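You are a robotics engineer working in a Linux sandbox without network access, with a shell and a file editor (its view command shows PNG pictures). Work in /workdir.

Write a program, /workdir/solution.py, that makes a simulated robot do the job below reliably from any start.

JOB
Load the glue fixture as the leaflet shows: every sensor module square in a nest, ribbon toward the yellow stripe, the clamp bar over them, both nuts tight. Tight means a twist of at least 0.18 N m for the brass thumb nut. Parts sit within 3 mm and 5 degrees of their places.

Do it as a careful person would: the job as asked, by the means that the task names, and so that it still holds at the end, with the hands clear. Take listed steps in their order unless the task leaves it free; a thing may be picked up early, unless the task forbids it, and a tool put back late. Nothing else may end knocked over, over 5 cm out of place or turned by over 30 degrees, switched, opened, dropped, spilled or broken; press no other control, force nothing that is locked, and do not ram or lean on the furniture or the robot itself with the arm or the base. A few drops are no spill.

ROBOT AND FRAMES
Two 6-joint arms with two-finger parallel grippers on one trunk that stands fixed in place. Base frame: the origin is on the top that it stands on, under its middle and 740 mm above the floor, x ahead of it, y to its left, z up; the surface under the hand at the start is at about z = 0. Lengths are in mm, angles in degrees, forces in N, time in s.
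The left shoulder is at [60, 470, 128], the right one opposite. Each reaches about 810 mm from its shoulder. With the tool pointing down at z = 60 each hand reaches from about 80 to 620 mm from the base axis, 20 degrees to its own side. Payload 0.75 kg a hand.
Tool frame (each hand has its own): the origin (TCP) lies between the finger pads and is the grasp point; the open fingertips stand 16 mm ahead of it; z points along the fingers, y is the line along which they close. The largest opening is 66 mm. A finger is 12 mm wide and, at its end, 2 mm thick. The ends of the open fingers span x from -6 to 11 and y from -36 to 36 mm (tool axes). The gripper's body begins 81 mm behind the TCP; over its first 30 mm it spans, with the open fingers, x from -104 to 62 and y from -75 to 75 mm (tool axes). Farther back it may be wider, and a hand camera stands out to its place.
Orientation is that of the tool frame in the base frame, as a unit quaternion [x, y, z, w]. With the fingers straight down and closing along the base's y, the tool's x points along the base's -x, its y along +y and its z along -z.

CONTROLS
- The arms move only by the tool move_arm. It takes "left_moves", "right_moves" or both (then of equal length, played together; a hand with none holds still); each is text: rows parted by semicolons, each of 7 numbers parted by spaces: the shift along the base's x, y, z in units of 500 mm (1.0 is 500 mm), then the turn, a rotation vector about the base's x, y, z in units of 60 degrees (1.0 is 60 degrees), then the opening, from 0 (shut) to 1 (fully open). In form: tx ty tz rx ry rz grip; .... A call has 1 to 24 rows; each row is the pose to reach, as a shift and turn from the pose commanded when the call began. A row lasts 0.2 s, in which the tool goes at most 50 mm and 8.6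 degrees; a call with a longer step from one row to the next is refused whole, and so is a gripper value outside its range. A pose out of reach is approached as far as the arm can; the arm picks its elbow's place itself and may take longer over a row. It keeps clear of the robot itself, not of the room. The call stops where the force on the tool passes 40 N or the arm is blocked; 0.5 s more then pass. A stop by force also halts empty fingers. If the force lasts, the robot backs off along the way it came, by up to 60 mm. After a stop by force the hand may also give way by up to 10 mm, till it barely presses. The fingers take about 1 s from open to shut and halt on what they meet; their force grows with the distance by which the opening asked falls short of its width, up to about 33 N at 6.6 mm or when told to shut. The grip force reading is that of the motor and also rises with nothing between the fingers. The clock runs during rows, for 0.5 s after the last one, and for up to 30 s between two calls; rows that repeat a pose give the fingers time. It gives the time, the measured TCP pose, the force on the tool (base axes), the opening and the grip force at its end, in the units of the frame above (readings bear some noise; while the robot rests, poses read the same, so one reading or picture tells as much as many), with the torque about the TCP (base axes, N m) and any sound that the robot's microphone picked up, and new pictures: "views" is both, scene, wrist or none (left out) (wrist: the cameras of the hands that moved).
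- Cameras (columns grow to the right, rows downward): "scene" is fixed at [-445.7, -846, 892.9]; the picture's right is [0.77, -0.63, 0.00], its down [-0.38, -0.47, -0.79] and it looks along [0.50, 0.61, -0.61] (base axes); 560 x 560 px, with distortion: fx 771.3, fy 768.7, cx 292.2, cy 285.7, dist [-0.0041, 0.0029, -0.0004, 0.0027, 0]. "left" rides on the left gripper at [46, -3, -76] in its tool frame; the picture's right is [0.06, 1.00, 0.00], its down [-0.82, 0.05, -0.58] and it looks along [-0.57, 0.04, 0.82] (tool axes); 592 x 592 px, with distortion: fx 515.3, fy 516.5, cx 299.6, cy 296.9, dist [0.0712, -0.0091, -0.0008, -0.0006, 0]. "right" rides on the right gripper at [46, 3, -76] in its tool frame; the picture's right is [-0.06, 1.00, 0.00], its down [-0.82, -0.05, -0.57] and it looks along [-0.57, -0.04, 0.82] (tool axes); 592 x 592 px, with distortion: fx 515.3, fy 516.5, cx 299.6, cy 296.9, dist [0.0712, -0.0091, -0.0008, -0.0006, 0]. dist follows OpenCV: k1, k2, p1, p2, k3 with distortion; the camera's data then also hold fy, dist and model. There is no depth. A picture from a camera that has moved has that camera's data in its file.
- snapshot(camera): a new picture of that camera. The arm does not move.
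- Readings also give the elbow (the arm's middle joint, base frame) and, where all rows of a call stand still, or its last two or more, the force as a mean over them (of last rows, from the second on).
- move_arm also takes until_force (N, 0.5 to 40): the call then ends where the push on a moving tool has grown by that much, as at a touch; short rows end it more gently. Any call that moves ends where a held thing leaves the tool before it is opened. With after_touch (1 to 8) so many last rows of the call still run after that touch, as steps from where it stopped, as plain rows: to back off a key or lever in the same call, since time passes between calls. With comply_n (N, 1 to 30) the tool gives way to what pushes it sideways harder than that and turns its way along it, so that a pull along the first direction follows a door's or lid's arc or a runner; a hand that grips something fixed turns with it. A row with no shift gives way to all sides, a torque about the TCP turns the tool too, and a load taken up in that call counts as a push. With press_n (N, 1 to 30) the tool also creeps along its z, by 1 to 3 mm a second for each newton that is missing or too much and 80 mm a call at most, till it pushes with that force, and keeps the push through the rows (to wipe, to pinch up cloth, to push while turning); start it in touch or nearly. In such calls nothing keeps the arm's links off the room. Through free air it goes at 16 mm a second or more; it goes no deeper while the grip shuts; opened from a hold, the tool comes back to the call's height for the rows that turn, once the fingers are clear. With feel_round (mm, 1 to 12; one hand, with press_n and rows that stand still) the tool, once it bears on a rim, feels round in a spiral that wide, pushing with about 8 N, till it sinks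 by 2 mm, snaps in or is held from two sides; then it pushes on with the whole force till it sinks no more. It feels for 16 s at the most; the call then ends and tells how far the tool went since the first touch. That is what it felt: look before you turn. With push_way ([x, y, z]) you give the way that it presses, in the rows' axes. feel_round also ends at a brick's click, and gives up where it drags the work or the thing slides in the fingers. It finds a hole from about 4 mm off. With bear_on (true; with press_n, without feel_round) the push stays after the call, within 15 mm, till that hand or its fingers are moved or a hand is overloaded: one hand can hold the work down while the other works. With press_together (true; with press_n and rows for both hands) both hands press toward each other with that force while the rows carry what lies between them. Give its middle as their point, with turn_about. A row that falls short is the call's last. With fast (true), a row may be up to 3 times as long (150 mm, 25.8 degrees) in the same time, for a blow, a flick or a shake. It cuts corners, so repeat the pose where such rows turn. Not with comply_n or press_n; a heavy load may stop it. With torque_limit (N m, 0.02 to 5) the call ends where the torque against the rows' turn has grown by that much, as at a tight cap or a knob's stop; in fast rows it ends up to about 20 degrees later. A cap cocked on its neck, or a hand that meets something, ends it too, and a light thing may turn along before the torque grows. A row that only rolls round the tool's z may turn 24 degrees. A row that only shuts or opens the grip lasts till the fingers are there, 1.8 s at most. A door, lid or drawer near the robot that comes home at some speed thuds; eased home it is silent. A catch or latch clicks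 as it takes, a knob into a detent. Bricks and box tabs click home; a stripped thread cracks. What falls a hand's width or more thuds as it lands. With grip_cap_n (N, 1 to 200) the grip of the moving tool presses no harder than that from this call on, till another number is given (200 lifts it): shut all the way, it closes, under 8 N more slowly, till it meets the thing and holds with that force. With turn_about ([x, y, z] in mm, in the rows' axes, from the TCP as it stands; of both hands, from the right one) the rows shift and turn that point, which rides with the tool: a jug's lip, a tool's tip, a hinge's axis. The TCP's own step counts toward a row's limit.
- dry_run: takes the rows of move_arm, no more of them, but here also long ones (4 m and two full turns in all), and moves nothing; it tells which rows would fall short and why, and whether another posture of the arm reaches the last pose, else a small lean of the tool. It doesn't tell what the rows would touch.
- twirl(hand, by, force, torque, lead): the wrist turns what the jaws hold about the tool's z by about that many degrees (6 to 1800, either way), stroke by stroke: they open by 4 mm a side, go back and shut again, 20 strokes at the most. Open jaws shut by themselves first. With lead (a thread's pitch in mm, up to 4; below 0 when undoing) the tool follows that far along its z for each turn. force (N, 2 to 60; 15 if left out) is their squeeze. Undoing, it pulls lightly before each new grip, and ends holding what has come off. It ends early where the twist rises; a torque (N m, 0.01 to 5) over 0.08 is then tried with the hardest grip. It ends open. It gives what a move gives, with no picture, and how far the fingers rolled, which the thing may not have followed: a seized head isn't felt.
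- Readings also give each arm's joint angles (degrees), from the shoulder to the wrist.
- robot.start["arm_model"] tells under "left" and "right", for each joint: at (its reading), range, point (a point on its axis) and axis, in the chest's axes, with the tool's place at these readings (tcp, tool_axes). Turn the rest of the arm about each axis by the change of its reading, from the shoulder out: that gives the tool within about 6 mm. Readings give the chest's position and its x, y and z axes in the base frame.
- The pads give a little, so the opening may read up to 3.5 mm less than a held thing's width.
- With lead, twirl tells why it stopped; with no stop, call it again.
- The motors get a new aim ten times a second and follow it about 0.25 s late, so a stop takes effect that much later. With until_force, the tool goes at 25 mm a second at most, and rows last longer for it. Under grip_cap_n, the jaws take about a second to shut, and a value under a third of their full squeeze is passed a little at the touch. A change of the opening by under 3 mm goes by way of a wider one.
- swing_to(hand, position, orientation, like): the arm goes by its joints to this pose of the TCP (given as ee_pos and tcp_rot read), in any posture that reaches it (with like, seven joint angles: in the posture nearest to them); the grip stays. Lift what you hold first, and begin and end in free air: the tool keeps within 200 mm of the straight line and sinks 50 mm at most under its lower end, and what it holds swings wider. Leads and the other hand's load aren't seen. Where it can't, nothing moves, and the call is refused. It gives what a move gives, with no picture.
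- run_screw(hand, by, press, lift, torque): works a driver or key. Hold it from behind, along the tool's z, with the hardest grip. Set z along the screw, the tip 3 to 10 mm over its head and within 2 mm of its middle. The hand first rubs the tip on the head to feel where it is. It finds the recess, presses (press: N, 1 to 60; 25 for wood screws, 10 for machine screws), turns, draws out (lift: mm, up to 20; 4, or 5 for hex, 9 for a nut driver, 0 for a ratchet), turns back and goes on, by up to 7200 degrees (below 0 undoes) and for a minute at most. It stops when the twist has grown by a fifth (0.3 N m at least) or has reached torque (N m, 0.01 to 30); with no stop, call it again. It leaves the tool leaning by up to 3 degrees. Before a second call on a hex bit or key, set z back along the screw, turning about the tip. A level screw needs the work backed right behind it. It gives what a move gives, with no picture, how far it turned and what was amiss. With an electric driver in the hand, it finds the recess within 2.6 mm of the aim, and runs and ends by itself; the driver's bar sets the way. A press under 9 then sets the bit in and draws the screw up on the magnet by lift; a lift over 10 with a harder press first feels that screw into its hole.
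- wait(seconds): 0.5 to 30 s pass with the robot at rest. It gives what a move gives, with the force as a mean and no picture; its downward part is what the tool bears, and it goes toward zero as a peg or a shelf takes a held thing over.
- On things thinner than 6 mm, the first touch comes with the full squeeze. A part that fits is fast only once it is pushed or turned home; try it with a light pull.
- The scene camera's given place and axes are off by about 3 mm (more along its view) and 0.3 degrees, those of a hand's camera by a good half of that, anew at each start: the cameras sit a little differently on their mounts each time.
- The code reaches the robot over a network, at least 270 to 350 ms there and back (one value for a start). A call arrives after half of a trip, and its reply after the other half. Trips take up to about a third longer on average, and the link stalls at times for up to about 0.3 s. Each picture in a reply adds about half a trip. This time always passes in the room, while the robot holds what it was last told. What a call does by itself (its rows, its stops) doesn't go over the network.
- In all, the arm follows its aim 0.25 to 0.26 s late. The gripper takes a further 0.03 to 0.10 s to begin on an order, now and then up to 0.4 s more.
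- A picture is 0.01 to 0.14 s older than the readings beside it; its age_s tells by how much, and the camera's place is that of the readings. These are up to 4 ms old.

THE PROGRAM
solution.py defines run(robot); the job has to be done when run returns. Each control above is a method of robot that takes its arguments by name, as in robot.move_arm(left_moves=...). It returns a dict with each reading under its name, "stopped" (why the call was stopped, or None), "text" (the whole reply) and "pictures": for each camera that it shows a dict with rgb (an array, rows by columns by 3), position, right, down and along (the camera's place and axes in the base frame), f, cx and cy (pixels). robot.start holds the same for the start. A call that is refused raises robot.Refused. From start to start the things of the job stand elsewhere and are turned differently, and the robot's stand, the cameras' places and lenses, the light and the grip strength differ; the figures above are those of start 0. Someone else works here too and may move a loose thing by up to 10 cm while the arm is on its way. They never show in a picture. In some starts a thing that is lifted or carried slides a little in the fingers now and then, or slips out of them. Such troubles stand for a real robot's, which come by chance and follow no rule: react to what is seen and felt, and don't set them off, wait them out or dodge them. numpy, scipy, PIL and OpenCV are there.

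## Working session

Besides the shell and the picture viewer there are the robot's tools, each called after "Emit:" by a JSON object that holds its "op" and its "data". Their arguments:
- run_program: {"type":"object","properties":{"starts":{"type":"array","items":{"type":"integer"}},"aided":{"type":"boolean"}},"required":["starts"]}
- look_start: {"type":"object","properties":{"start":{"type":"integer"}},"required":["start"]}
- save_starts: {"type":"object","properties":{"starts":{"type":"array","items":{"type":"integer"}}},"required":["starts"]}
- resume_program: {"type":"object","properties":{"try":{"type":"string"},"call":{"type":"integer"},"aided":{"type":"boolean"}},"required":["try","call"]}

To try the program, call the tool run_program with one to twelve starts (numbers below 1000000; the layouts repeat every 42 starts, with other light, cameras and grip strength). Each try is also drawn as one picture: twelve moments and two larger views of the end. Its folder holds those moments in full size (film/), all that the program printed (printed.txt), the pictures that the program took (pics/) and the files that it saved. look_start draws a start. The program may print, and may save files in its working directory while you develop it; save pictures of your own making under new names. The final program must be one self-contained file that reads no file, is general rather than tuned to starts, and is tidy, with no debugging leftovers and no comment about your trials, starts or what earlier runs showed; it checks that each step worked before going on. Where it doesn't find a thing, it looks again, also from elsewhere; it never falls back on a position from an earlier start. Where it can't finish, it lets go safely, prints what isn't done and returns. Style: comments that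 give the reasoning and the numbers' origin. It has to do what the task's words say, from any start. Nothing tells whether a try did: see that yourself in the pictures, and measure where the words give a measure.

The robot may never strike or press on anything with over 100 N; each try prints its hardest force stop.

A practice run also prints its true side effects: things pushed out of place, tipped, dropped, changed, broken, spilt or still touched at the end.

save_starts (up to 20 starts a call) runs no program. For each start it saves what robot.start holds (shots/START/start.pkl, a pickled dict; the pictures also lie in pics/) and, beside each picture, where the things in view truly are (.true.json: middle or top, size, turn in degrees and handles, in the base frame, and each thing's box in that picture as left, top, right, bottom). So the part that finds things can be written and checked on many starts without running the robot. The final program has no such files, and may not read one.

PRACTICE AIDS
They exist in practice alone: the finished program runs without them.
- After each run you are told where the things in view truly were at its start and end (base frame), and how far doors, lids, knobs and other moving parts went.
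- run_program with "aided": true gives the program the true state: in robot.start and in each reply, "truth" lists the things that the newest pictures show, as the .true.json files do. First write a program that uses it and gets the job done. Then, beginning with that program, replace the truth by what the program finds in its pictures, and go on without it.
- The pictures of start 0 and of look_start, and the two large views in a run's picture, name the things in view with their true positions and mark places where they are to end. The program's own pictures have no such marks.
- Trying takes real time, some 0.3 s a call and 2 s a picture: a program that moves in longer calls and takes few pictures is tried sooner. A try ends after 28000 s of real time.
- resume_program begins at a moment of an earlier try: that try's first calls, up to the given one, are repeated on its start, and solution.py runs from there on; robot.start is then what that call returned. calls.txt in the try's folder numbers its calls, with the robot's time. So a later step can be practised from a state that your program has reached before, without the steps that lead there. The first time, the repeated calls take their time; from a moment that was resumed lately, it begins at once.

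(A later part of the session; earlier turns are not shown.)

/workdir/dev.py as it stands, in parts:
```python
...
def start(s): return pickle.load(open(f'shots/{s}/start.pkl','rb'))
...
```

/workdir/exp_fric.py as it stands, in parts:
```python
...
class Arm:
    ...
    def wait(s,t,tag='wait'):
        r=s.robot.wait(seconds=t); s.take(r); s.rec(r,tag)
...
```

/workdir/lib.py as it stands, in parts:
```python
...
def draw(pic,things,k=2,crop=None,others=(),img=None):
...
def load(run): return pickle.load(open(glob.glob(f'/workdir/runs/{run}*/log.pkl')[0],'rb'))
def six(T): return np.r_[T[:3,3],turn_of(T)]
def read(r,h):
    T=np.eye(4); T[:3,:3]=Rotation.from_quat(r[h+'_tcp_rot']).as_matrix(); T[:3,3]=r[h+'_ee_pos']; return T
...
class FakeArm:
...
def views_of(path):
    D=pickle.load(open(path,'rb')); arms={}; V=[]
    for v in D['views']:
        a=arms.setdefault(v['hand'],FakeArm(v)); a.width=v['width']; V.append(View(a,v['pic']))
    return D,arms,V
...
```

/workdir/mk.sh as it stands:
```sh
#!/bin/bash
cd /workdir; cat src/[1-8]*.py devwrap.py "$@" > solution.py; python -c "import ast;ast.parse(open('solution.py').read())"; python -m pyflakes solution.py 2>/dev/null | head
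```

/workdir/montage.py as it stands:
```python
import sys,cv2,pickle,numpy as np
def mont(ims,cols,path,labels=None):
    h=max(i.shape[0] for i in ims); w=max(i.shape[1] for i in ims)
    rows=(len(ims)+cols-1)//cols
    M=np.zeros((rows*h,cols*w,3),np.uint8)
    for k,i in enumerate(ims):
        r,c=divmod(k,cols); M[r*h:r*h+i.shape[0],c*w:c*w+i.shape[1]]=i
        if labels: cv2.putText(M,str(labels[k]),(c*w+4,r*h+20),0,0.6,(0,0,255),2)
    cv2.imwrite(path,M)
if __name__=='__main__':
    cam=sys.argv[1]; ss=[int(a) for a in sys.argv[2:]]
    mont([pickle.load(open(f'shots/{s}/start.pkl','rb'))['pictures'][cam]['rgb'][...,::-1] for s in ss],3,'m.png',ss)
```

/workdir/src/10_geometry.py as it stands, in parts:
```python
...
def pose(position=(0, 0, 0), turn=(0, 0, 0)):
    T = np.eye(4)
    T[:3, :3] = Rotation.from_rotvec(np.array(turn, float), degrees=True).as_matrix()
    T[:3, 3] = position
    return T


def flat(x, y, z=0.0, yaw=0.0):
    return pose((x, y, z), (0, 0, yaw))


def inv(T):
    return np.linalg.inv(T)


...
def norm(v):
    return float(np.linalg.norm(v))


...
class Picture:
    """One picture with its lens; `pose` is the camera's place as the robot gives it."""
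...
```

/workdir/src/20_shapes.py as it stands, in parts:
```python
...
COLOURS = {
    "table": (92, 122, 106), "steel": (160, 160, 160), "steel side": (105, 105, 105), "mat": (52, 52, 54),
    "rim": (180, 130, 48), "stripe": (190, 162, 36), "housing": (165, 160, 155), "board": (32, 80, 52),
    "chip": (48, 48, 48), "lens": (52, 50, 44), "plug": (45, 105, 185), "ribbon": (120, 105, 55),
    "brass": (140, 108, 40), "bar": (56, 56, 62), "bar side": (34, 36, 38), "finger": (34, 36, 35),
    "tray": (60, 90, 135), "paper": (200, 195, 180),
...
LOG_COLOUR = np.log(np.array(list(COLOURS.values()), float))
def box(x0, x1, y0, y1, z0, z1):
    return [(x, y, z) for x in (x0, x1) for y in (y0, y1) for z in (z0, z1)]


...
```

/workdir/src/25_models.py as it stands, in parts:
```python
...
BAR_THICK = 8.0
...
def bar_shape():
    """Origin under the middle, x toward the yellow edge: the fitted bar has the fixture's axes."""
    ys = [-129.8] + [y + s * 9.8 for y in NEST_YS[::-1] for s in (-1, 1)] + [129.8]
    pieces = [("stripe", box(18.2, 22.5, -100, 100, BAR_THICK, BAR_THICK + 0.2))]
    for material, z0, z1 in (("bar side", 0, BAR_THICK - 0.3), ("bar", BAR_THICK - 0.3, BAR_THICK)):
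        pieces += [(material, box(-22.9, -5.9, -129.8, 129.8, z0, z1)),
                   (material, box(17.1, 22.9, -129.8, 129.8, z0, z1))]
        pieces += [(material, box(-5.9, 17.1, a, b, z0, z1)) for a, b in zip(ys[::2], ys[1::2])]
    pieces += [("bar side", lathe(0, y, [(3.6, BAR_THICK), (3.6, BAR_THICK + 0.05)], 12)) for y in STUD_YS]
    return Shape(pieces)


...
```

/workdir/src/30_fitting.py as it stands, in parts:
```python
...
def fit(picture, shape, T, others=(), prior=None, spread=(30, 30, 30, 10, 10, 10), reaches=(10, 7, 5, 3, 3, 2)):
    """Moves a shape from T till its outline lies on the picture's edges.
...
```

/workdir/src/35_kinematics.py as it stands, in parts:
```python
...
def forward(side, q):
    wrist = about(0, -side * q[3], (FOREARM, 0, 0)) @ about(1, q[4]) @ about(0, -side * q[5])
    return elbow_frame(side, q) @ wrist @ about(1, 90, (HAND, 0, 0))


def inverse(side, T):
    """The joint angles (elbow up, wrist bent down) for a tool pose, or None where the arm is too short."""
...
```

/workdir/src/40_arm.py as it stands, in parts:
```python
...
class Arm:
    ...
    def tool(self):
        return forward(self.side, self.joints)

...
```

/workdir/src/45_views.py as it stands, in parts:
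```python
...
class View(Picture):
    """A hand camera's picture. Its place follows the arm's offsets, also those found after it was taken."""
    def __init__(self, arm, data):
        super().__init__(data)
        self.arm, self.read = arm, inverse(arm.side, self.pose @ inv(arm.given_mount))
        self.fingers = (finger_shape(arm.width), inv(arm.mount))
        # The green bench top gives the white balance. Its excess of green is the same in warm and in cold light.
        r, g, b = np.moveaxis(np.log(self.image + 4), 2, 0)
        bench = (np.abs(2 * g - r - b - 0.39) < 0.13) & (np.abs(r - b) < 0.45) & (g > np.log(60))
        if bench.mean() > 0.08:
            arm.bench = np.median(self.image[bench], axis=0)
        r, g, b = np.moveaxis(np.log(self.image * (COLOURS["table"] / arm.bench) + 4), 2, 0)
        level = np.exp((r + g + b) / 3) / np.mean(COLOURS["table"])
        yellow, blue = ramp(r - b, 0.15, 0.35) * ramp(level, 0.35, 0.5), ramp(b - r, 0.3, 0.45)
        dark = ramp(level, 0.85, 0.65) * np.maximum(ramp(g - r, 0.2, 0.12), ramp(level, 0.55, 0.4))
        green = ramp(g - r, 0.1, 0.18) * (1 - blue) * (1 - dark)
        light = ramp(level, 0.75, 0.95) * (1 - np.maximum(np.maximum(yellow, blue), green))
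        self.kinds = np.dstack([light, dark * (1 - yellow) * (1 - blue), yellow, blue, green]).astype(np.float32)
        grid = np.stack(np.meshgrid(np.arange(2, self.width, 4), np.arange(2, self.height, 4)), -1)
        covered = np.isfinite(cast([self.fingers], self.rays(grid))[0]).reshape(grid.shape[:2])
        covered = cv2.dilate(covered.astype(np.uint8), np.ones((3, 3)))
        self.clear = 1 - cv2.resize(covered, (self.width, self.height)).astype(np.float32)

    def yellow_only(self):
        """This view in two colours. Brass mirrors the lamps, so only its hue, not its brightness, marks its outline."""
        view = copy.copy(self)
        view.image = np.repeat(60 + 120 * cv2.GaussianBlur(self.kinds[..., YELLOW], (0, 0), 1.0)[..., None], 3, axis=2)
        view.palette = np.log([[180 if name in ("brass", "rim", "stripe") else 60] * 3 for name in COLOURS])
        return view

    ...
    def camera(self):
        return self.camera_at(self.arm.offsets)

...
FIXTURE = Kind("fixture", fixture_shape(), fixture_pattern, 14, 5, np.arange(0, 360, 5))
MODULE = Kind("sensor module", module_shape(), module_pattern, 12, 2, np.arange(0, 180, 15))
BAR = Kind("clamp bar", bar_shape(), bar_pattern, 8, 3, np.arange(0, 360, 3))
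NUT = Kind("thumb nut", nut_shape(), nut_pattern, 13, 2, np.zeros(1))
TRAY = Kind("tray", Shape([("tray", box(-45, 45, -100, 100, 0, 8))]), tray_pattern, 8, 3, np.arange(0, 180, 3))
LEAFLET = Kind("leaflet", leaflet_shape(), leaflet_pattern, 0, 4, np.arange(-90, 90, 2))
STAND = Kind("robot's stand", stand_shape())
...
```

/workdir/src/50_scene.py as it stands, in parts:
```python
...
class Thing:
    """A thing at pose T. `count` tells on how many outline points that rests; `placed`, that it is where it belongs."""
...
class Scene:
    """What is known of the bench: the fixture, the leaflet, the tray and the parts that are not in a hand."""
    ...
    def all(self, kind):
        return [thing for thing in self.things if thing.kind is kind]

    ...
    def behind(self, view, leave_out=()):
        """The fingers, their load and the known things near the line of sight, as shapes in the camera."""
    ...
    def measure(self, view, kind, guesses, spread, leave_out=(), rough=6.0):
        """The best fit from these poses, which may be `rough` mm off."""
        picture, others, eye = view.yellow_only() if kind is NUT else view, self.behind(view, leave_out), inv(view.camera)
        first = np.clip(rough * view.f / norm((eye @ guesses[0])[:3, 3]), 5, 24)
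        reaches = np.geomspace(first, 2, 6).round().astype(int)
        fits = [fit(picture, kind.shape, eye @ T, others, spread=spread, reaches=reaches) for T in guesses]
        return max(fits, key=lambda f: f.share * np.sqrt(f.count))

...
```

```bash
cd /workdir && cat > exp_dyn.py <<'E'

def run(robot):
    r = robot.wait(seconds=1.0); L = []
    def note(tag, r): L.append((tag, r['time_s'], r['right_ee_pos'], r['right_tcp_rot'], r['right_joint angles']))
    def go(tag, *rows, **k):
        r = robot.move_arm(right_moves=';'.join(' '.join('%.6f' % v for v in np.r_[np.array(row) / np.repeat((500, 60), 3), 0]) for row in rows), **k); note(tag, r)
        return r
    Z = (0,) * 6
    go('up', (0, 0, 8, 0, 0, 0), (0, 0, 16, 0, 0, 0), (0, 0, 20, 0, 0, 0)); note('wait', robot.wait(seconds=2))
    for k in range(6): go('zero', Z)
    for k in range(3): go('zero5', Z, Z, Z, Z, Z)
    for k in range(8): go('tiny', (0, 0, 0.01 * (-1) ** k, 0, 0, 0))
    for k in range(10): go('x+.5', (0.5, 0, 0, 0, 0, 0))
    for k in range(10): go('x+.5 hold', *[(0.5, 0, 0, 0, 0, 0)] * 4)
    for k in range(10): go('x-.5 until', (-0.5, 0, 0, 0, 0, 0), until_force=30)
    r = go('zero', Z, views='wrist'); p = r['pictures']['right']
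    print({k: v for k, v in p.items() if k != 'rgb'})
    pickle.dump(L, open('log.pkl', 'wb'))
E
./mk.sh exp_dyn.py
```

```text
(no output)
```

Emit:
{"op": "resume_program", "data": {"try": "010_start0", "call": 203}}

```text
start 0: the program ran to its end; ended at 449 s after 51 calls; force stops 0; side effects: gf bar is still touched; picture: runs/012_start0/film.png
truly, at the start (base frame, mm): sensor module middle [411.0, 350.0, 14.0], turned 154.0 degrees; sensor module middle [387.0, 274.0, 14.0], turned 154.0 degrees; sensor module middle [372.0, 141.0, 14.0], turned 147.0 degrees; sensor module middle [262.0, 24.0, 33.0], turned -81.0 degrees; clamp bar middle [139.0, -277.0, 4.0], turned -52.0 degrees; brass thumb nut middle [399.0, -199.0, 8.0], turned -47.0 degrees; brass thumb nut middle [369.0, -101.0, 8.0], turned 11.0 degrees; blue carrier tray middle [260.0, 335.0, 4.0], turned -90.0 degrees; leaflet middle [580.0, 61.0, 133.0], turned -88.0 degrees
truly, at the end (base frame, mm): sensor module middle [260.0, 126.0, 30.0], turned 0.0 degrees; sensor module middle [260.0, 75.0, 30.0], turned 0.0 degrees; sensor module middle [261.0, 24.0, 30.0], turned 0.0 degrees; sensor module middle [260.0, -25.0, 30.0], turned 0.0 degrees; clamp bar middle [267.0, 51.0, 74.0], turned -90.0 degrees; brass thumb nut middle [399.0, -199.0, 8.0], turned -47.0 degrees; blue carrier tray middle [260.0, 335.0, 4.0], turned -90.0 degrees; leaflet middle [580.0, 61.0, 133.0], turned -88.0 degrees
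{'position': array([264. ,  -6.8, 152.1]), 'right': array([-1. ,  0.1,  0. ]), 'down': array([0.1, 0.7, 0.7]), 'along': array([ 0. ,  0.7, -0.7]), 'f': 515.3, 'cx': 299.6, 'cy': 296.9, 'fy': 516.5, 'dist': array([ 0.1, -0. , -0. , -0. ,  0. ]), 'model': 'radial', 'age_s': 0.041}
```

```bash
cd /workdir && python - <<'E'
from lib import *
L=pickle.load(open('runs/012_start0/log.pkl','rb')); p0=np.array(L[1][2]); R0=Rotation.from_quat(L[1][3])
np.set_printoptions(precision=2,suppress=True,linewidth=200,formatter={'float':'{:4.1f}'.format})
for k,t,p,q,j in L: print('%.1f %-10s'%(t,k),np.array(p)-p0,(Rotation.from_quat(q)*R0.inv()).as_rotvec(degrees=True),np.delete(j,2)-np.delete(L[1][4],2))
E
cat runs/012_start0/pics/*right.json | tail -1 | head -c 600
```

```text
385.9 up         [-0.2 -0.3 -0.5] [ 0.1  0.1  0.0] [ 0.0 -0.1  0.1  0.0  0.0  0.0]
388.7 wait       [ 0.0  0.0  0.0] [ 0.0  0.0  0.0] [ 0.0  0.0  0.0  0.0  0.0  0.0]
389.8 zero       [-0.1  0.4  0.0] [ 0.0  0.0  0.0] [ 0.0  0.0 -0.1  0.0  0.0  0.0]
390.8 zero       [ 0.0  0.5  0.1] [ 0.0  0.0  0.0] [ 0.0  0.0 -0.1  0.0  0.0  0.0]
391.9 zero       [ 0.1  0.6  0.2] [ 0.0  0.0  0.0] [ 0.0  0.0 -0.1  0.0  0.0  0.1]
393.0 zero       [ 0.1  0.7  0.3] [ 0.2 -0.0 -0.0] [ 0.0  0.0 -0.1  0.0  0.1  0.1]
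394.0 zero       [ 0.1  0.7  0.3] [ 0.2 -0.0 -0.0] [ 0.0  0.0 -0.2  0.0  0.1  0.1]
395.1 zero       [ 0.2  0.8  0.4] [ 0.2 -0.0 -0.0] [ 0.0  0.0 -0.2  0.0  0.1  0.1]
396.9 zero5      [ 0.2  0.9  0.5] [ 0.2 -0.0 -0.0] [ 0.0  0.0 -0.2  0.0  0.1  0.1]
398.8 zero5      [ 0.4  0.7  0.9] [ 0.2 -0.0 -0.0] [ 0.0  0.0 -0.2  0.0  0.1  0.1]
400.6 zero5      [ 0.5  0.8  0.9] [ 0.2 -0.0 -0.0] [ 0.0  0.0 -0.3  0.0  0.1  0.1]
401.8 tiny       [ 0.5  0.8  0.9] [ 0.2 -0.0 -0.0] [ 0.0  0.0 -0.3  0.0  0.1  0.1]
402.8 tiny       [ 0.5  0.8  0.9] [ 0.2 -0.0 -0.0] [ 0.0  0.0 -0.3  0.0  0.1  0.1]
403.8 tiny       [ 0.5  0.9  1.0] [ 0.2 -0.0 -0.0] [ 0.0  0.0 -0.3  0.0  0.1  0.1]
404.8 tiny       [ 0.5  0.9  1.0] [ 0.2 -0.0 -0.0] [ 0.0  0.0 -0.3  0.0  0.1  0.1]
405.9 tiny       [ 0.6  0.9  1.0] [ 0.2 -0.0 -0.0] [ 0.0  0.0 -0.3  0.0  0.1  0.1]
406.9 tiny       [ 0.6  0.9  1.0] [ 0.2 -0.0 -0.0] [ 0.0  0.0 -0.3  0.0  0.1  0.1]
407.9 tiny       [ 0.6  0.9  1.0] [ 0.2 -0.2 -0.0] [ 0.0  0.0 -0.3  0.0  0.1  0.1]
409.0 tiny       [ 0.6  0.9  1.0] [ 0.2 -0.2 -0.0] [ 0.0  0.0 -0.3  0.0  0.1  0.1]
410.1 x+.5       [ 0.6  0.9  1.0] [ 0.2 -0.2 -0.0] [ 0.0  0.0 -0.3  0.0  0.1  0.1]
411.1 x+.5       [ 0.7  0.9  0.9] [ 0.2 -0.2 -0.0] [ 0.0  0.1 -0.3  0.0  0.1  0.1]
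412.3 x+.5       [ 1.1  0.7  0.7] [ 0.2 -0.1 -0.2] [-0.1  0.1 -0.3  0.0  0.1  0.1]
413.3 x+.5       [ 1.5  0.6  0.7] [ 0.2 -0.1 -0.2] [-0.1  0.1 -0.3  0.0  0.1  0.1]
414.3 x+.5       [ 1.6  0.5  0.6] [ 0.2  0.0 -0.2] [-0.1  0.1 -0.3  0.0  0.1  0.1]
415.6 x+.5       [ 2.4  0.2  0.8] [ 0.2 -0.1 -0.2] [-0.2  0.1 -0.3  0.0  0.1  0.0]
416.6 x+.5       [ 2.4  0.2  0.8] [ 0.2 -0.1 -0.2] [-0.2  0.1 -0.3  0.0  0.1  0.0]
417.8 x+.5       [ 3.8 -0.2  0.6] [ 0.2 -0.1 -0.2] [-0.4  0.1 -0.3  0.0  0.1 -0.1]
418.9 x+.5       [ 3.8 -0.2  0.6] [ 0.2 -0.1 -0.2] [-0.4  0.1 -0.4  0.0  0.1 -0.1]
419.9 x+.5       [ 3.7 -0.6  0.9] [-0.0  0.0 -0.2] [-0.4  0.1 -0.4  0.0  0.3 -0.2]
421.5 x+.5 hold  [ 3.9 -0.4  1.1] [-0.0  0.0 -0.2] [-0.4  0.1 -0.5  0.0  0.4 -0.2]
423.1 x+.5 hold  [ 5.2 -0.8  1.3] [ 0.1 -0.1 -0.2] [-0.5  0.1 -0.6  0.0  0.4 -0.3]
424.9 x+.5 hold  [ 5.3 -0.7  1.4] [ 0.1 -0.1 -0.2] [-0.6  0.1 -0.6  0.0  0.4 -0.3]
426.6 x+.5 hold  [ 5.5 -0.6  1.6] [ 0.2 -0.1 -0.2] [-0.6  0.1 -0.7  0.0  0.4 -0.3]
428.2 x+.5 hold  [ 6.9 -1.1  1.8] [ 0.2 -0.1 -0.2] [-0.7  0.2 -0.7  0.0  0.4 -0.4]
429.9 x+.5 hold  [ 7.1 -1.3  1.9] [ 0.1 -0.1 -0.2] [-0.8  0.2 -0.8  0.0  0.5 -0.5]
431.5 x+.5 hold  [ 7.3 -1.1  2.0] [ 0.2 -0.1 -0.2] [-0.8  0.2 -0.8  0.0  0.5 -0.5]
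433.1 x+.5 hold  [ 7.4 -1.3  2.0] [ 0.2 -0.1 -0.2] [-0.8  0.2 -0.9  0.0  0.6 -0.5]
434.8 x+.5 hold  [ 8.3 -0.7  3.7] [ 0.3 -0.1 -0.2] [-0.9  0.2 -1.2  0.0  0.8 -0.6]
436.5 x+.5 hold  [ 9.1 -0.1  3.5] [ 0.3 -0.1 -0.2] [-0.9  0.4 -1.5  0.0  0.9 -0.6]
437.5 x-.5 until [ 9.2  0.0  3.5] [ 0.3 -0.1 -0.2] [-0.9  0.5 -1.6  0.0  0.9 -0.6]
438.6 x-.5 until [ 9.2  0.0  3.4] [ 0.3 -0.1 -0.2] [-0.9  0.5 -1.6  0.0  0.9 -0.6]
439.7 x-.5 until [ 9.2  0.0  3.2] [ 0.3 -0.1 -0.2] [-0.9  0.5 -1.6  0.0  0.9 -0.6]
440.8 x-.5 until [ 9.2 -0.1  3.0] [ 0.3 -0.1 -0.2] [-0.9  0.5 -1.5  0.0  0.9 -0.6]
441.9 x-.5 until [ 9.3 -0.1  2.8] [ 0.3 -0.1 -0.3] [-0.9  0.5 -1.5  0.0  0.8 -0.6]
442.9 x-.5 until [ 8.5  0.1  2.5] [ 0.3 -0.1 -0.2] [-0.8  0.5 -1.5  0.0  0.8 -0.6]
444.0 x-.5 until [ 8.4  0.1  2.3] [ 0.2 -0.1 -0.2] [-0.8  0.5 -1.4  0.0  0.8 -0.6]
445.0 x-.5 until [ 8.1 -0.1  1.7] [ 0.2 -0.1 -0.2] [-0.8  0.5 -1.3  0.0  0.7 -0.6]
446.0 x-.5 until [ 7.4  0.4  1.4] [ 0.3 -0.1 -0.2] [-0.7  0.5 -1.3  0.0  0.5 -0.5]
447.2 x-.5 until [ 7.2  0.3  1.1] [ 0.3 -0.1 -0.2] [-0.7  0.5 -1.2  0.0  0.5 -0.5]
448.2 zero       [ 7.1  0.2  0.9] [ 0.2 -0.1 -0.2] [-0.7  0.5 -1.2  0.0  0.5 -0.5]
{"position": [256.0, -9.8, 134.3], "right": [-0.9958, 0.0789, 0.0454], "down": [0.0866, 0.6697, 0.7375], "along": [0.0278, 0.7384, -0.6738], "f": 515.3, "cx": 299.6, "cy": 296.9, "fy": 516.5, "dist": [0.0712, -0.0091, -0.0008, -0.0006, 0], "model": "radial", "age_s": 0.045}{"position": [264.0, -6.8, 152.1], "right": [-0.9959, 0.0785, 0.0451], "down": [0.0862, 0.6719, 0.7356], "along": [0.0275, 0.7365, -0.6759], "f": 515.3, "cx": 299.6, "cy": 296.9, "fy": 516.5, "dist": [0.0712, -0.0091, -0.0008, -0.0006, 0], "model": "radial", "age_s": 0.041}
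```

```bash
cd /workdir && python - <<'E'
from lib import *
L=pickle.load(open('runs/012_start0/log.pkl','rb'))
def P(p,q):
    T=np.eye(4);T[:3,:3]=Rotation.from_quat(q).as_matrix();T[:3,3]=p;return T
def C(j):
    T=np.eye(4);u,_,v=np.linalg.svd(np.array([j['right'],j['down'],j['along']]).T);T[:3,:3]=u@v;T[:3,3]=j['position'];return T
fs=sorted(glob.glob('runs/012_start0/pics/*right.json'))
print(six(inv(P(*L[-1][2:4]))@C(json.load(open(fs[-1])))))
for s in (0,1,2,3):
    d=start(s); print(six(inv(read(d,'right'))@C(d['pictures']['right'])),six(inv(read(d,'left'))@C(d['pictures']['left'])))
for r in ('005','006'):
    try:
        D=load(r); print(type(D), type(D[0]), D[0].keys() if hasattr(D[0],'keys') else len(D[0]))
        for x in D:
            x=x if hasattr(x,'keys') else [y for y in x if hasattr(y,'keys')][0]
            for h in ('left','right'):
                if h in x.get('pictures',{}) and h+'_ee_pos' in x: print(h,np.array(x[h+'_ee_pos']),six(inv(read(x,h))@C(x['pictures'][h])))
    except Exception as e: print(r,e)
E
```

```text
[ 45.85   2.68 -76.07 -26.91 -28.58  90.25]
[ 46.35   3.41 -76.29 -26.77 -28.54  90.34] [ 46.46  -2.65 -77.07 -28.14 -26.43  83.63]
[ 46.86   3.22 -76.39 -26.87 -28.62  90.17] [ 46.62  -2.73 -76.86 -28.07 -26.49  83.6 ]
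[ 45.95   3.27 -76.27 -26.82 -28.54  90.24] [ 46.5   -2.6  -76.87 -27.99 -26.5   83.55]
[ 45.95   2.66 -76.37 -26.77 -28.65  90.3 ] [ 46.2   -2.85 -76.97 -28.06 -26.39  83.77]
<class 'list'> <class 'dict'> dict_keys(['stopped', 'text', 'time_s', 'left_ee_pos', 'left_tcp_rot', 'left_wrist_force', 'left_moment', 'left_width', 'left_grasp_force', 'left_joint angles', 'left_elbow', 'right_ee_pos', 'right_tcp_rot', 'right_wrist_force', 'right_moment', 'right_width', 'right_grasp_force', 'right_joint angles', 'right_elbow', 'chest position', 'chest axes', 'truth', 'pictures', 'arm_model'])
left [302.9 182.1 250.4] [ 46.46  -2.65 -77.07 -28.14 -26.43  83.63]
right [345.7 -72.7 224.5] [ 46.35   3.41 -76.29 -26.77 -28.54  90.34]
right [ 251.4 -295.8  256. ] [ 46.35   3.18 -76.44 -26.85 -28.44  90.35]
left [330.  148.3 225.4] [ 45.7   -2.29 -76.57 -28.1  -26.44  83.69]
left [328.4   0.7 226.6] [ 46.05  -2.39 -76.75 -27.98 -26.48  83.75]
left [239.7  48.9 203.6] [ 46.7   -2.29 -76.61 -28.04 -26.51  83.69]
left [219.2  49.7 142.2] [ 46.34  -2.55 -76.84 -28.02 -26.47  83.69]
left [257.7  28.7  89.9] [ 46.56  -2.8  -76.72 -28.15 -26.45  83.72]
left [259.1  26.8  89.2] [ 46.31  -2.65 -77.1  -28.12 -26.36  83.6 ]
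left [259.3  26.3  89.3] [ 46.81  -2.66 -76.43 -28.1  -26.47  83.7 ]
left [259.1 160.4  87.5] [ 46.86  -3.02 -77.12 -28.08 -26.41  83.72]
left [261.8 160.   74.4] [ 46.44  -2.06 -77.02 -28.03 -26.55  83.75]
left [346.6 143.9  90.5] [ 46.66  -2.51 -76.97 -28.2  -26.51  83.69]
left [366.7 144.9  49.4] [ 46.67  -2.26 -76.76 -28.06 -26.51  83.75]
left [300.2 299.2 200.2] [ 46.34  -2.79 -76.97 -28.05 -26.42  83.74]
right [ 138.8 -279.6  157.3] [ 46.     3.09 -76.3  -26.89 -28.63  90.23]
right [ 136.5 -278.9   68.2] [ 46.28   2.77 -76.11 -26.88 -28.53  90.24]
right [ 297.  -202.7  100.7] [ 46.12   3.35 -76.14 -26.83 -28.42  90.31]
right [ 356.9 -105.4   50.9] [ 46.08   3.51 -76.15 -26.82 -28.51  90.32]
right [259.6 -60.7  76.4] [ 46.19   3.23 -76.33 -26.82 -28.59  90.25]
<class 'list'> <class 'dict'> dict_keys(['stopped', 'text', 'time_s', 'left_ee_pos', 'left_tcp_rot', 'left_wrist_force', 'left_moment', 'left_width', 'left_grasp_force', 'left_joint angles', 'left_elbow', 'right_ee_pos', 'right_tcp_rot', 'right_wrist_force', 'right_moment', 'right_width', 'right_grasp_force', 'right_joint angles', 'right_elbow', 'chest position', 'chest axes', 'truth', 'pictures', 'arm_model'])
left [302.9 182.1 250.4] [ 46.46  -2.65 -77.07 -28.14 -26.43  83.63]
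right [345.7 -72.7 224.5] [ 46.35   3.41 -76.29 -26.77 -28.54  90.34]
right [ 251.6 -297.2  255.9] [ 46.45   3.33 -76.26 -26.89 -28.51  90.33]
right [ 251.3 -297.2  255.8] [ 46.5    3.23 -76.17 -26.96 -28.53  90.33]
right [ 251.4 -297.5  255.6] [ 46.2    3.32 -76.35 -26.74 -28.55  90.31]
right [ 251.1 -297.5  255.5] [ 46.15   3.22 -76.26 -26.82 -28.57  90.31]
right [ 250.8 -297.5  255.2] [ 46.05   3.22 -76.56 -26.82 -28.51  90.33]
right [ 250.6 -297.5  255.2] [ 46.21   3.22 -76.47 -26.92 -28.55  90.32]
right [ 250.7 -297.8  255.2] [ 46.25   3.27 -76.37 -26.9  -28.6   90.3 ]
left [301.6 247.9 250.5] [ 46.23  -2.54 -77.22 -28.05 -26.51  83.63]
left [301.3 248.2 250.4] [ 46.17  -2.6  -77.2  -28.06 -26.45  83.65]
left [301.1 248.4 250.2] [ 46.57  -2.56 -76.99 -28.13 -26.47  83.66]
left [301.1 248.4 250. ] [ 46.67  -2.46 -76.99 -28.14 -26.46  83.67]
left [238.3  53.8 129. ] [ 46.75  -2.59 -76.9  -28.11 -26.47  83.69]
left [199.9 101.5  75.3] [ 46.34  -2.64 -76.93 -28.03 -26.54  83.64]
left [188.5 152.   56.9] [ 46.23  -2.53 -76.81 -28.1  -26.53  83.74]
left [257.  173.   80.4] [ 46.63  -2.53 -76.9  -28.15 -26.43  83.68]
left [258.4 211.   70.4] [ 46.52  -3.11 -76.69 -28.03 -26.46  83.7 ]
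left [259.2 102.9  90.9] [ 47.03  -2.45 -76.68 -28.07 -26.42  83.71]
left [289.  131.2  84.9] [ 46.82  -3.02 -76.82 -28.13 -26.42  83.71]
left [298.4  64.6 109.1] [ 46.59  -3.03 -76.94 -27.99 -26.52  83.73]
left [296.5 132.5  74.2] [ 46.26  -3.14 -77.18 -28.07 -26.43  83.66]
left [259.8  84.2 100.3] [ 46.13  -2.94 -76.94 -28.12 -26.46  83.76]
left [238.9  81.4  93.3] [ 46.54  -2.8  -77.03 -28.04 -26.43  83.64]
left [229.4  64.5  98.8] [ 46.59  -2.44 -76.98 -28.14 -26.51  83.62]
left [247.8 102.   74.2] [ 45.93  -2.53 -76.92 -27.99 -26.48  83.77]
left [258.3 111.4  70.3] [ 46.1   -2.62 -76.99 -28.02 -26.53  83.69]
left [362.1 139.9  53. ] [ 46.3   -2.31 -76.86 -28.06 -26.5   83.67]
left [359.4 141.8  48.2] [ 46.4   -2.86 -76.95 -28.16 -26.41  83.79]
left [362.2 149.8  47.5] [ 46.63  -2.39 -76.93 -28.1  -26.44  83.72]
left [327.6 186.2  40.8] [ 46.63  -2.61 -76.91 -28.08 -26.51  83.69]
left [367.1 154.5  54.5] [ 46.65  -2.81 -77.08 -28.06 -26.35  83.63]
left [367.1 202.1  39.7] [ 46.61  -2.71 -76.78 -28.04 -26.36  83.67]
left [369.1 144.7  59.8] [ 46.5   -3.15 -76.79 -28.04 -26.41  83.71]
left [369.5 143.5  56.6] [ 46.32  -3.46 -76.82 -28.08 -26.47  83.67]
left [372.  142.1  54.5] [ 46.43  -2.87 -76.92 -28.01 -26.6   83.72]
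right [ 158.9 -302.1  158.3] [ 46.25   3.3  -76.15 -26.82 -28.58  90.31]
right [ 138.2 -277.8  127.3] [ 46.79   2.61 -76.06 -26.99 -28.53  90.24]
right [ 139.5 -276.7   59.1] [ 46.74   3.19 -76.1  -26.88 -28.54  90.24]
right [ 189.2 -339.    56.1] [ 47.12   3.23 -76.27 -26.81 -28.6   90.27]
right [ 137.3 -282.2   65.5] [ 46.17   3.03 -76.65 -26.86 -28.51  90.3 ]
right [ 107.8 -246.1   65.4] [ 46.17   2.69 -76.08 -26.91 -28.55  90.25]
right [ 136.3 -280.7  133.1] [ 46.14   2.63 -76.14 -26.83 -28.6   90.3 ]
right [ 138.4 -277.7  106.7] [ 47.19   2.48 -75.87 -26.92 -28.52  90.3 ]
right [ 365.9 -105.1   46.1] [ 45.87   2.52 -76.34 -26.9  -28.5   90.3 ]
right [ 367.3 -152.3   35.6] [ 46.04   2.61 -76.28 -26.92 -28.62  90.24]
right [ 366.1 -105.7   33. ] [ 45.78   3.57 -76.08 -26.79 -28.66  90.28]
right [ 364.9 -105.9   70.1] [ 46.31   3.02 -76.2  -26.87 -28.67  90.18]
right [ 259.3 -110.2   72.2] [ 45.95   2.64 -75.98 -26.84 -28.65  90.29]
right [258.1 -53.4  92.1] [ 45.88   2.71 -76.33 -26.88 -28.62  90.26]
right [259.5  -3.4  91.7] [ 46.27   2.38 -76.24 -26.83 -28.56  90.23]
right [288.3 -42.   82.9] [ 46.73   2.57 -76.21 -26.72 -28.52  90.32]
right [220.1 -52.4  85. ] [ 46.34   2.92 -76.22 -26.97 -28.55  90.3 ]
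right [219.  -15.7  91.3] [ 46.09   3.27 -76.36 -26.87 -28.52  90.31]
```

```bash
cd /workdir && cat >> lib.py <<'E'
KINDS={k.name:k for k in (FIXTURE,MODULE,BAR,NUT,TRAY,LEAFLET,STAND)}
_L={}
def log(run):
    if run not in _L: _L[run]=pickle.load(open(glob.glob(f'/workdir/runs/{run}/log.pkl')[0],'rb'))
    return _L[run]
def moment(run,n):
    """view and scene as they were at call n"""
    v=[v for v in log(run)['views'] if v['n']<=n][-1]; a=FakeArm({'given':None,**v}); a.offsets=v['offsets']
    pic=dict(v['pic']); pic['rgb']=cv2.imdecode(pic['rgb'],1)
    a.read=v['read'] if 'read' in v else inverse(a.side,Picture(pic).pose@inv(v['given']))
    a.tool=forward(a.side,a.read+a.offsets); a.joints=a.read+a.offsets; a.bench=v.get('bench',a.bench)
    a.load=v['load'] and Thing(KINDS[v['load'][0]],v['load'][1])
    S=Scene([a,FakeArm({'given':None,**v})]); S.things=[]
    for k,T,p in v['things']: S.things.append(Thing(KINDS[k],T)); S.things[-1].placed=p
    S.fixture=(S.all(FIXTURE)+[None])[0]; V=View(a,pic); V.truth=v['truth']; V.n=v['n']
    return V,S
def bright(im,g=.6): return (255*(im/255.)**g).astype(np.uint8)
def overlay(V,S,thing,T,k=1.5,leave=None):
    pic=V.yellow_only() if thing.kind is NUT else V
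    im=bright(cv2.resize(V.rgb[...,::-1],None,fx=k,fy=k,interpolation=cv2.INTER_CUBIC))
    return draw(pic,[(thing.kind.shape,T)],k=k,others=S.behind(V,leave or [thing]),img=im)
E
python - <<'E'
def sub(path,a,b):
    s=open(path).read(); assert s.count(a)==1,(path,a,s.count(a)); open(path,'w').write(s.replace(a,b))
sub('src/45_views.py',"self.arm, self.read = arm, inverse(arm.side, self.pose @ inv(arm.given_mount))","self.arm, self.read = arm, arm.read")
sub('lib.py',"a.width=v['width']; V.append","a.width=v['width']; a.read=v['read']; V.append")
E
cat > t12.py <<'E'
from lib import *
ims=[]
for run,n,held in (('010_start5',217,0),('010_start13',186,1),('010_start0',295,1),('010_start0',318,1)):
    V,S=moment(run,n); th=V.arm.load if held else S.all(BAR)[0]
    T=V.arm.tool@th.T if held else th.T
    if not held: T=flat(384.5,-313,0,180)
    f=S.measure(V,th.kind,[T],(5,5,3,2,2,3),[th],3); print(f.share,f.count,six(V.camera@f.T))
    ims.append(overlay(V,S,th,f.T,1.4))
mont(ims,2,'m.png')
E
python t12.py
```

```text
0.5792163543441227 340 [ 382.54 -310.38    3.35   -0.6    -2.81  179.73]
0.6750572082379863 590 [ 332.03 -222.47   10.27   -0.      0.16   15.35]
0.7599557522123894 687 [253.16  47.74  47.24   0.17   0.    -0.21]
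0.6136363636363636 81 [ 359.38 -103.19   10.97   -0.06   -0.87   -0.27]
```

View /workdir/m.png

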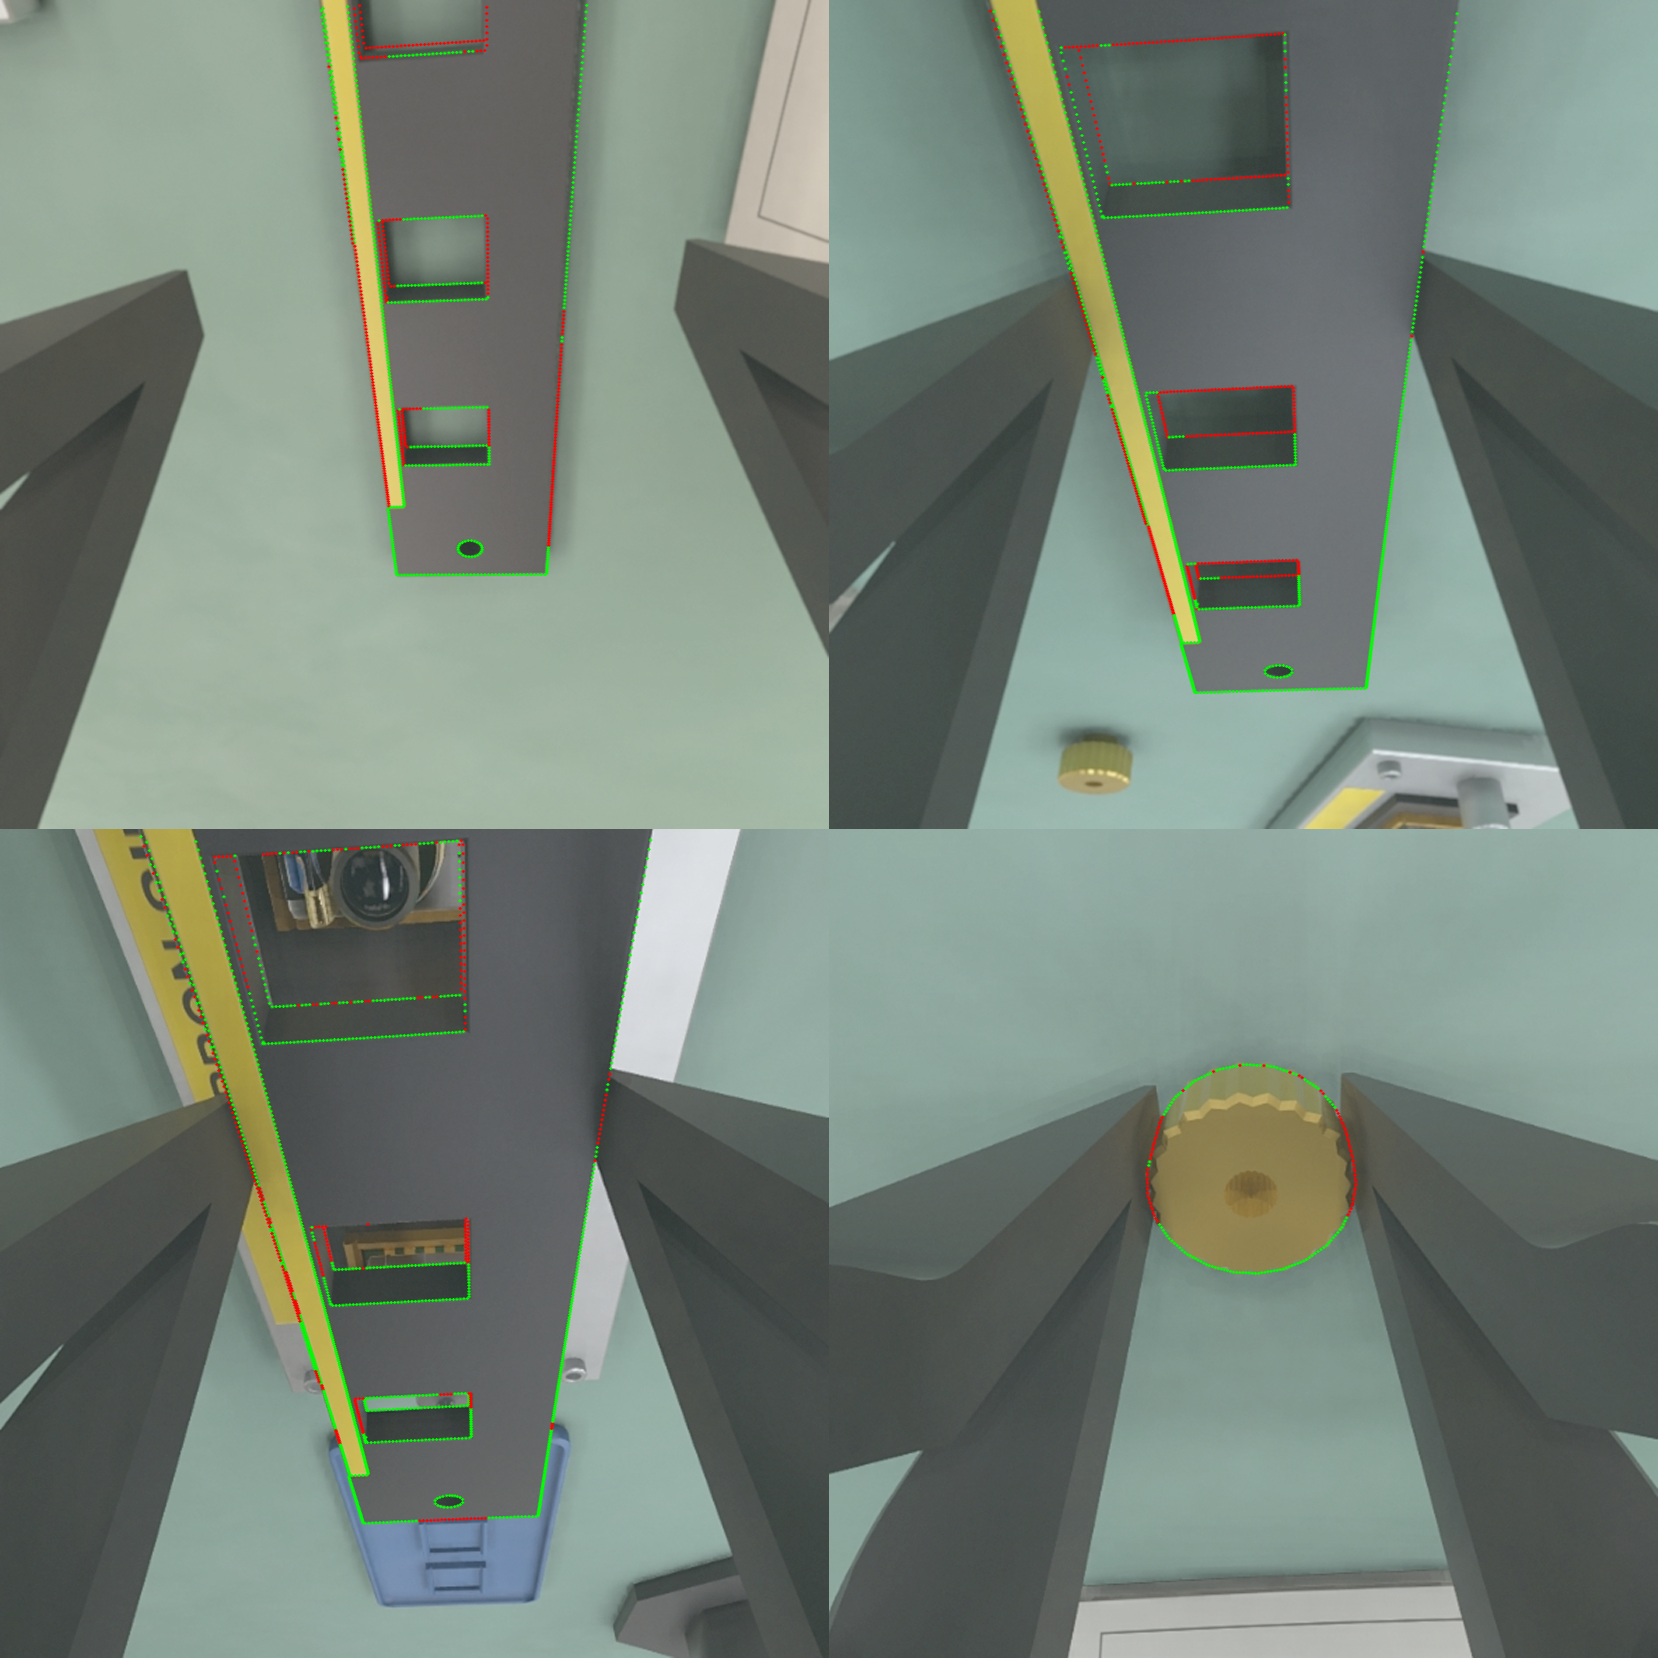

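```bash
cd /workdir && python - <<'E'
def sub(path,a,b):
    s=open(path).read(); assert s.count(a)==1,(path,a,s.count(a)); open(path,'w').write(s.replace(a,b))
sub('src/25_models.py','box(18.2, 22.5, -100, 100, BAR_THICK, BAR_THICK + 0.2)','box(18.2, 22.9, -100, 100, BAR_THICK, BAR_THICK + 0.1)')
E
cat > t13.py <<'E'
from lib import *
def hue(V,a,b):
    v=copy.copy(V)
    def tr(L):
        m=L.mean(-1,keepdims=True); return a*(m-4.6)+b*(L-m)+4.6
    v.image=np.exp(tr(np.log(V.image*(COLOURS['table']/V.arm.bench)+6))).astype(np.float32); v.palette=tr(np.log(np.exp(LOG_COLOUR)+6)); return v
cases=[('010_start5',217,BAR,flat(382.5,-311,0,180)),('010_start13',173,BAR,None),('010_start13',175,BAR,None),('010_start13',186,BAR,None),('010_start0',189,BAR,flat(138.5,-277.5,-2,37.2)),('010_start0',191,BAR,None),('010_start0',295,BAR,None),('010_start0',301,BAR,None),
  ('010_start0',308,NUT,flat(361,-102,0)),('010_start0',310,NUT,None),('010_start0',318,NUT,None)]
for run,n,kind,T in cases:
    V,S=moment(run,n); th=V.arm.load or min(S.all(kind),key=lambda t:norm(t.place-V.arm.tool[:3,3]))
    if T is None: T=V.arm.tool@th.T if V.arm.load else th.T
    print(run,n,kind.name)
    for a,b in ((1,1),(.5,2),(.3,2),(.15,2),(0,1.5),('y',0)):
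        if a=='y' and kind is BAR: continue
        p=V.yellow_only() if a=='y' else hue(V,a,b)
        f=fit(p,kind.shape,inv(V.camera)@T,S.behind(V,[th]),spread=(5,5,4,2,2,3),reaches=(12,8,6,4,3,2,2)); print('    ',a,b,'%.2f'%f.share,f.count,six(V.camera@f.T))
E
python t13.py
```

```text
010_start5 217 clamp bar
     1 1 0.60 342 [ 382.52 -310.02    3.86   -0.23   -2.88  179.79]
     0.5 2 0.71 394 [ 382.12 -311.73   -0.09    0.14   -1.15  179.92]
     0.3 2 0.82 368 [ 382.17 -311.53    0.36    0.59   -1.38  179.92]
     0.15 2 0.85 376 [ 382.   -311.85   -0.6     0.87   -1.01  179.96]
     0 1.5 0.98 363 [ 381.95 -311.86   -0.78    1.31   -1.04  179.97]
010_start13 173 clamp bar
     1 1 0.75 404 [ 330.56 -222.5    -1.19   -0.1     0.38   15.07]
     0.5 2 0.90 481 [ 330.47 -222.19   -1.88    0.14    0.18   15.06]
     0.3 2 0.92 390 [ 330.48 -222.03   -2.17    0.18   -0.     15.05]
     0.15 2 0.82 351 [ 330.48 -221.89   -2.52    0.14    0.29   15.04]
     0 1.5 0.98 351 [ 330.51 -221.8    -2.78    0.15    0.24   15.01]
010_start13 175 clamp bar
     1 1 0.78 619 [ 331.36 -222.47   -0.72    0.      0.3    15.08]
     0.5 2 0.90 706 [ 331.25 -222.26   -1.08    0.11    0.37   15.08]
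     0.3 2 0.91 567 [ 331.25 -222.21   -1.26    0.11    0.39   15.07]
     0.15 2 0.84 525 [ 331.3  -222.17   -1.42    0.11    0.32   15.07]
     0 1.5 0.97 510 [ 331.36 -222.15   -1.58    0.15   -0.14   15.05]
010_start13 186 clamp bar
     1 1 0.66 533 [ 332.07 -222.53   10.36   -0.02    0.06   15.37]
     0.5 2 0.74 592 [ 331.91 -222.25    9.92    0.08    0.21   15.35]
     0.3 2 0.72 458 [ 331.92 -222.3     9.78    0.05    0.35   15.34]
     0.15 2 0.74 460 [ 331.99 -222.31    9.66    0.07   -0.01   15.35]
     0 1.5 0.91 464 [ 332.05 -222.3     9.54    0.09   -0.51   15.32]
010_start0 189 clamp bar
     1 1 0.76 348 [ 134.13 -279.89   -1.83   -0.15   -0.44   37.19]
     0.5 2 0.92 421 [ 133.84 -279.6    -2.67    0.13   -0.57   37.17]
     0.3 2 0.95 357 [ 133.84 -279.55   -2.83    0.21   -0.68   37.15]
     0.15 2 0.87 327 [ 133.81 -279.47   -3.12    0.17   -0.54   37.15]
     0 1.5 0.99 323 [ 133.76 -279.35   -3.47    0.18   -0.51   37.14]
010_start0 191 clamp bar
     1 1 0.77 590 [ 134.35 -281.36   -1.2    -0.2    -0.44   37.1 ]
     0.5 2 0.89 678 [ 134.15 -281.2    -1.58   -0.01   -0.64   37.11]
     0.3 2 0.89 518 [ 134.08 -281.14   -1.8     0.04   -0.63   37.08]
     0.15 2 0.79 461 [ 134.04 -281.03   -1.94    0.01   -0.62   37.08]
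     0 1.5 0.99 453 [ 134.03 -280.93   -2.1     0.03   -0.76   37.08]
010_start0 295 clamp bar
     1 1 0.78 602 [253.18  47.68  47.31   0.13  -0.09  -0.19]
     0.5 2 0.79 606 [253.15  47.82  47.11   0.2   -0.04  -0.16]
     0.3 2 0.91 470 [253.11  47.85  46.94   0.23  -0.12  -0.17]
     0.15 2 0.89 444 [253.09  47.88  46.84   0.23  -0.04  -0.18]
     0 1.5 0.95 337 [253.33  48.25  46.05   0.52  -0.33  -0.07]
010_start0 301 clamp bar
     1 1 0.73 512 [252.37  47.52  28.42   0.07  -0.25  -0.3 ]
     0.5 2 0.73 502 [252.34  47.62  28.24   0.09  -0.31  -0.28]
     0.3 2 0.81 405 [252.31  47.67  28.06   0.11  -0.31  -0.28]
     0.15 2 0.84 412 [252.3   47.67  27.98   0.1   -0.65  -0.29]
     0 1.5 0.93 298 [252.52  48.74  27.17   0.31  -0.57  -0.2 ]
010_start0 308 thumb nut
     1 1 0.95 72 [ 359.27 -101.98    0.84   -0.11    0.07    1.17]
     0.5 2 0.93 71 [ 359.46 -102.03    0.03   -0.25    0.03    1.6 ]
     0.3 2 0.92 70 [ 359.48 -102.03   -0.     -0.23    0.02    1.52]
     0.15 2 0.93 71 [ 359.52 -102.01   -0.08   -0.06   -0.04    1.35]
     0 1.5 0.92 70 [ 359.51 -102.01    0.02   -0.03   -0.06    1.31]
     y 0 1.00 76 [ 359.74 -102.04    0.14   -0.07   -0.24    1.24]
010_start0 310 thumb nut
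     1 1 0.85 88 [ 359.82 -102.79    1.36    0.03   -0.06    2.33]
     0.5 2 1.00 105 [ 359.79 -102.78    1.54   -0.11   -0.1     3.52]
     0.3 2 1.00 104 [ 359.79 -102.79    1.53   -0.19   -0.05    3.35]
     0.15 2 0.99 103 [ 359.81 -102.8     1.5    -0.22   -0.06    3.27]
     0 1.5 0.99 103 [ 359.8  -102.8     1.54   -0.28   -0.07    3.21]
     y 0 0.99 103 [ 359.94 -102.84    1.69   -0.47   -0.39    2.79]
010_start0 318 thumb nut
     1 1 0.66 87 [ 359.15 -103.27   11.03   -0.28   -0.41    2.62]
     0.5 2 0.67 89 [ 359.3  -103.24   10.83   -0.1    -0.73    3.28]
     0.3 2 0.67 89 [ 359.36 -103.24   10.73   -0.17   -0.65    3.07]
     0.15 2 0.70 93 [ 359.39 -103.27   10.69   -0.32   -0.75    3.23]
     0 1.5 0.73 96 [ 359.42 -103.32   10.69   -0.63   -0.93    3.49]
     y 0 0.64 84 [ 359.34 -103.24   10.98   -0.32   -0.72    3.16]
```

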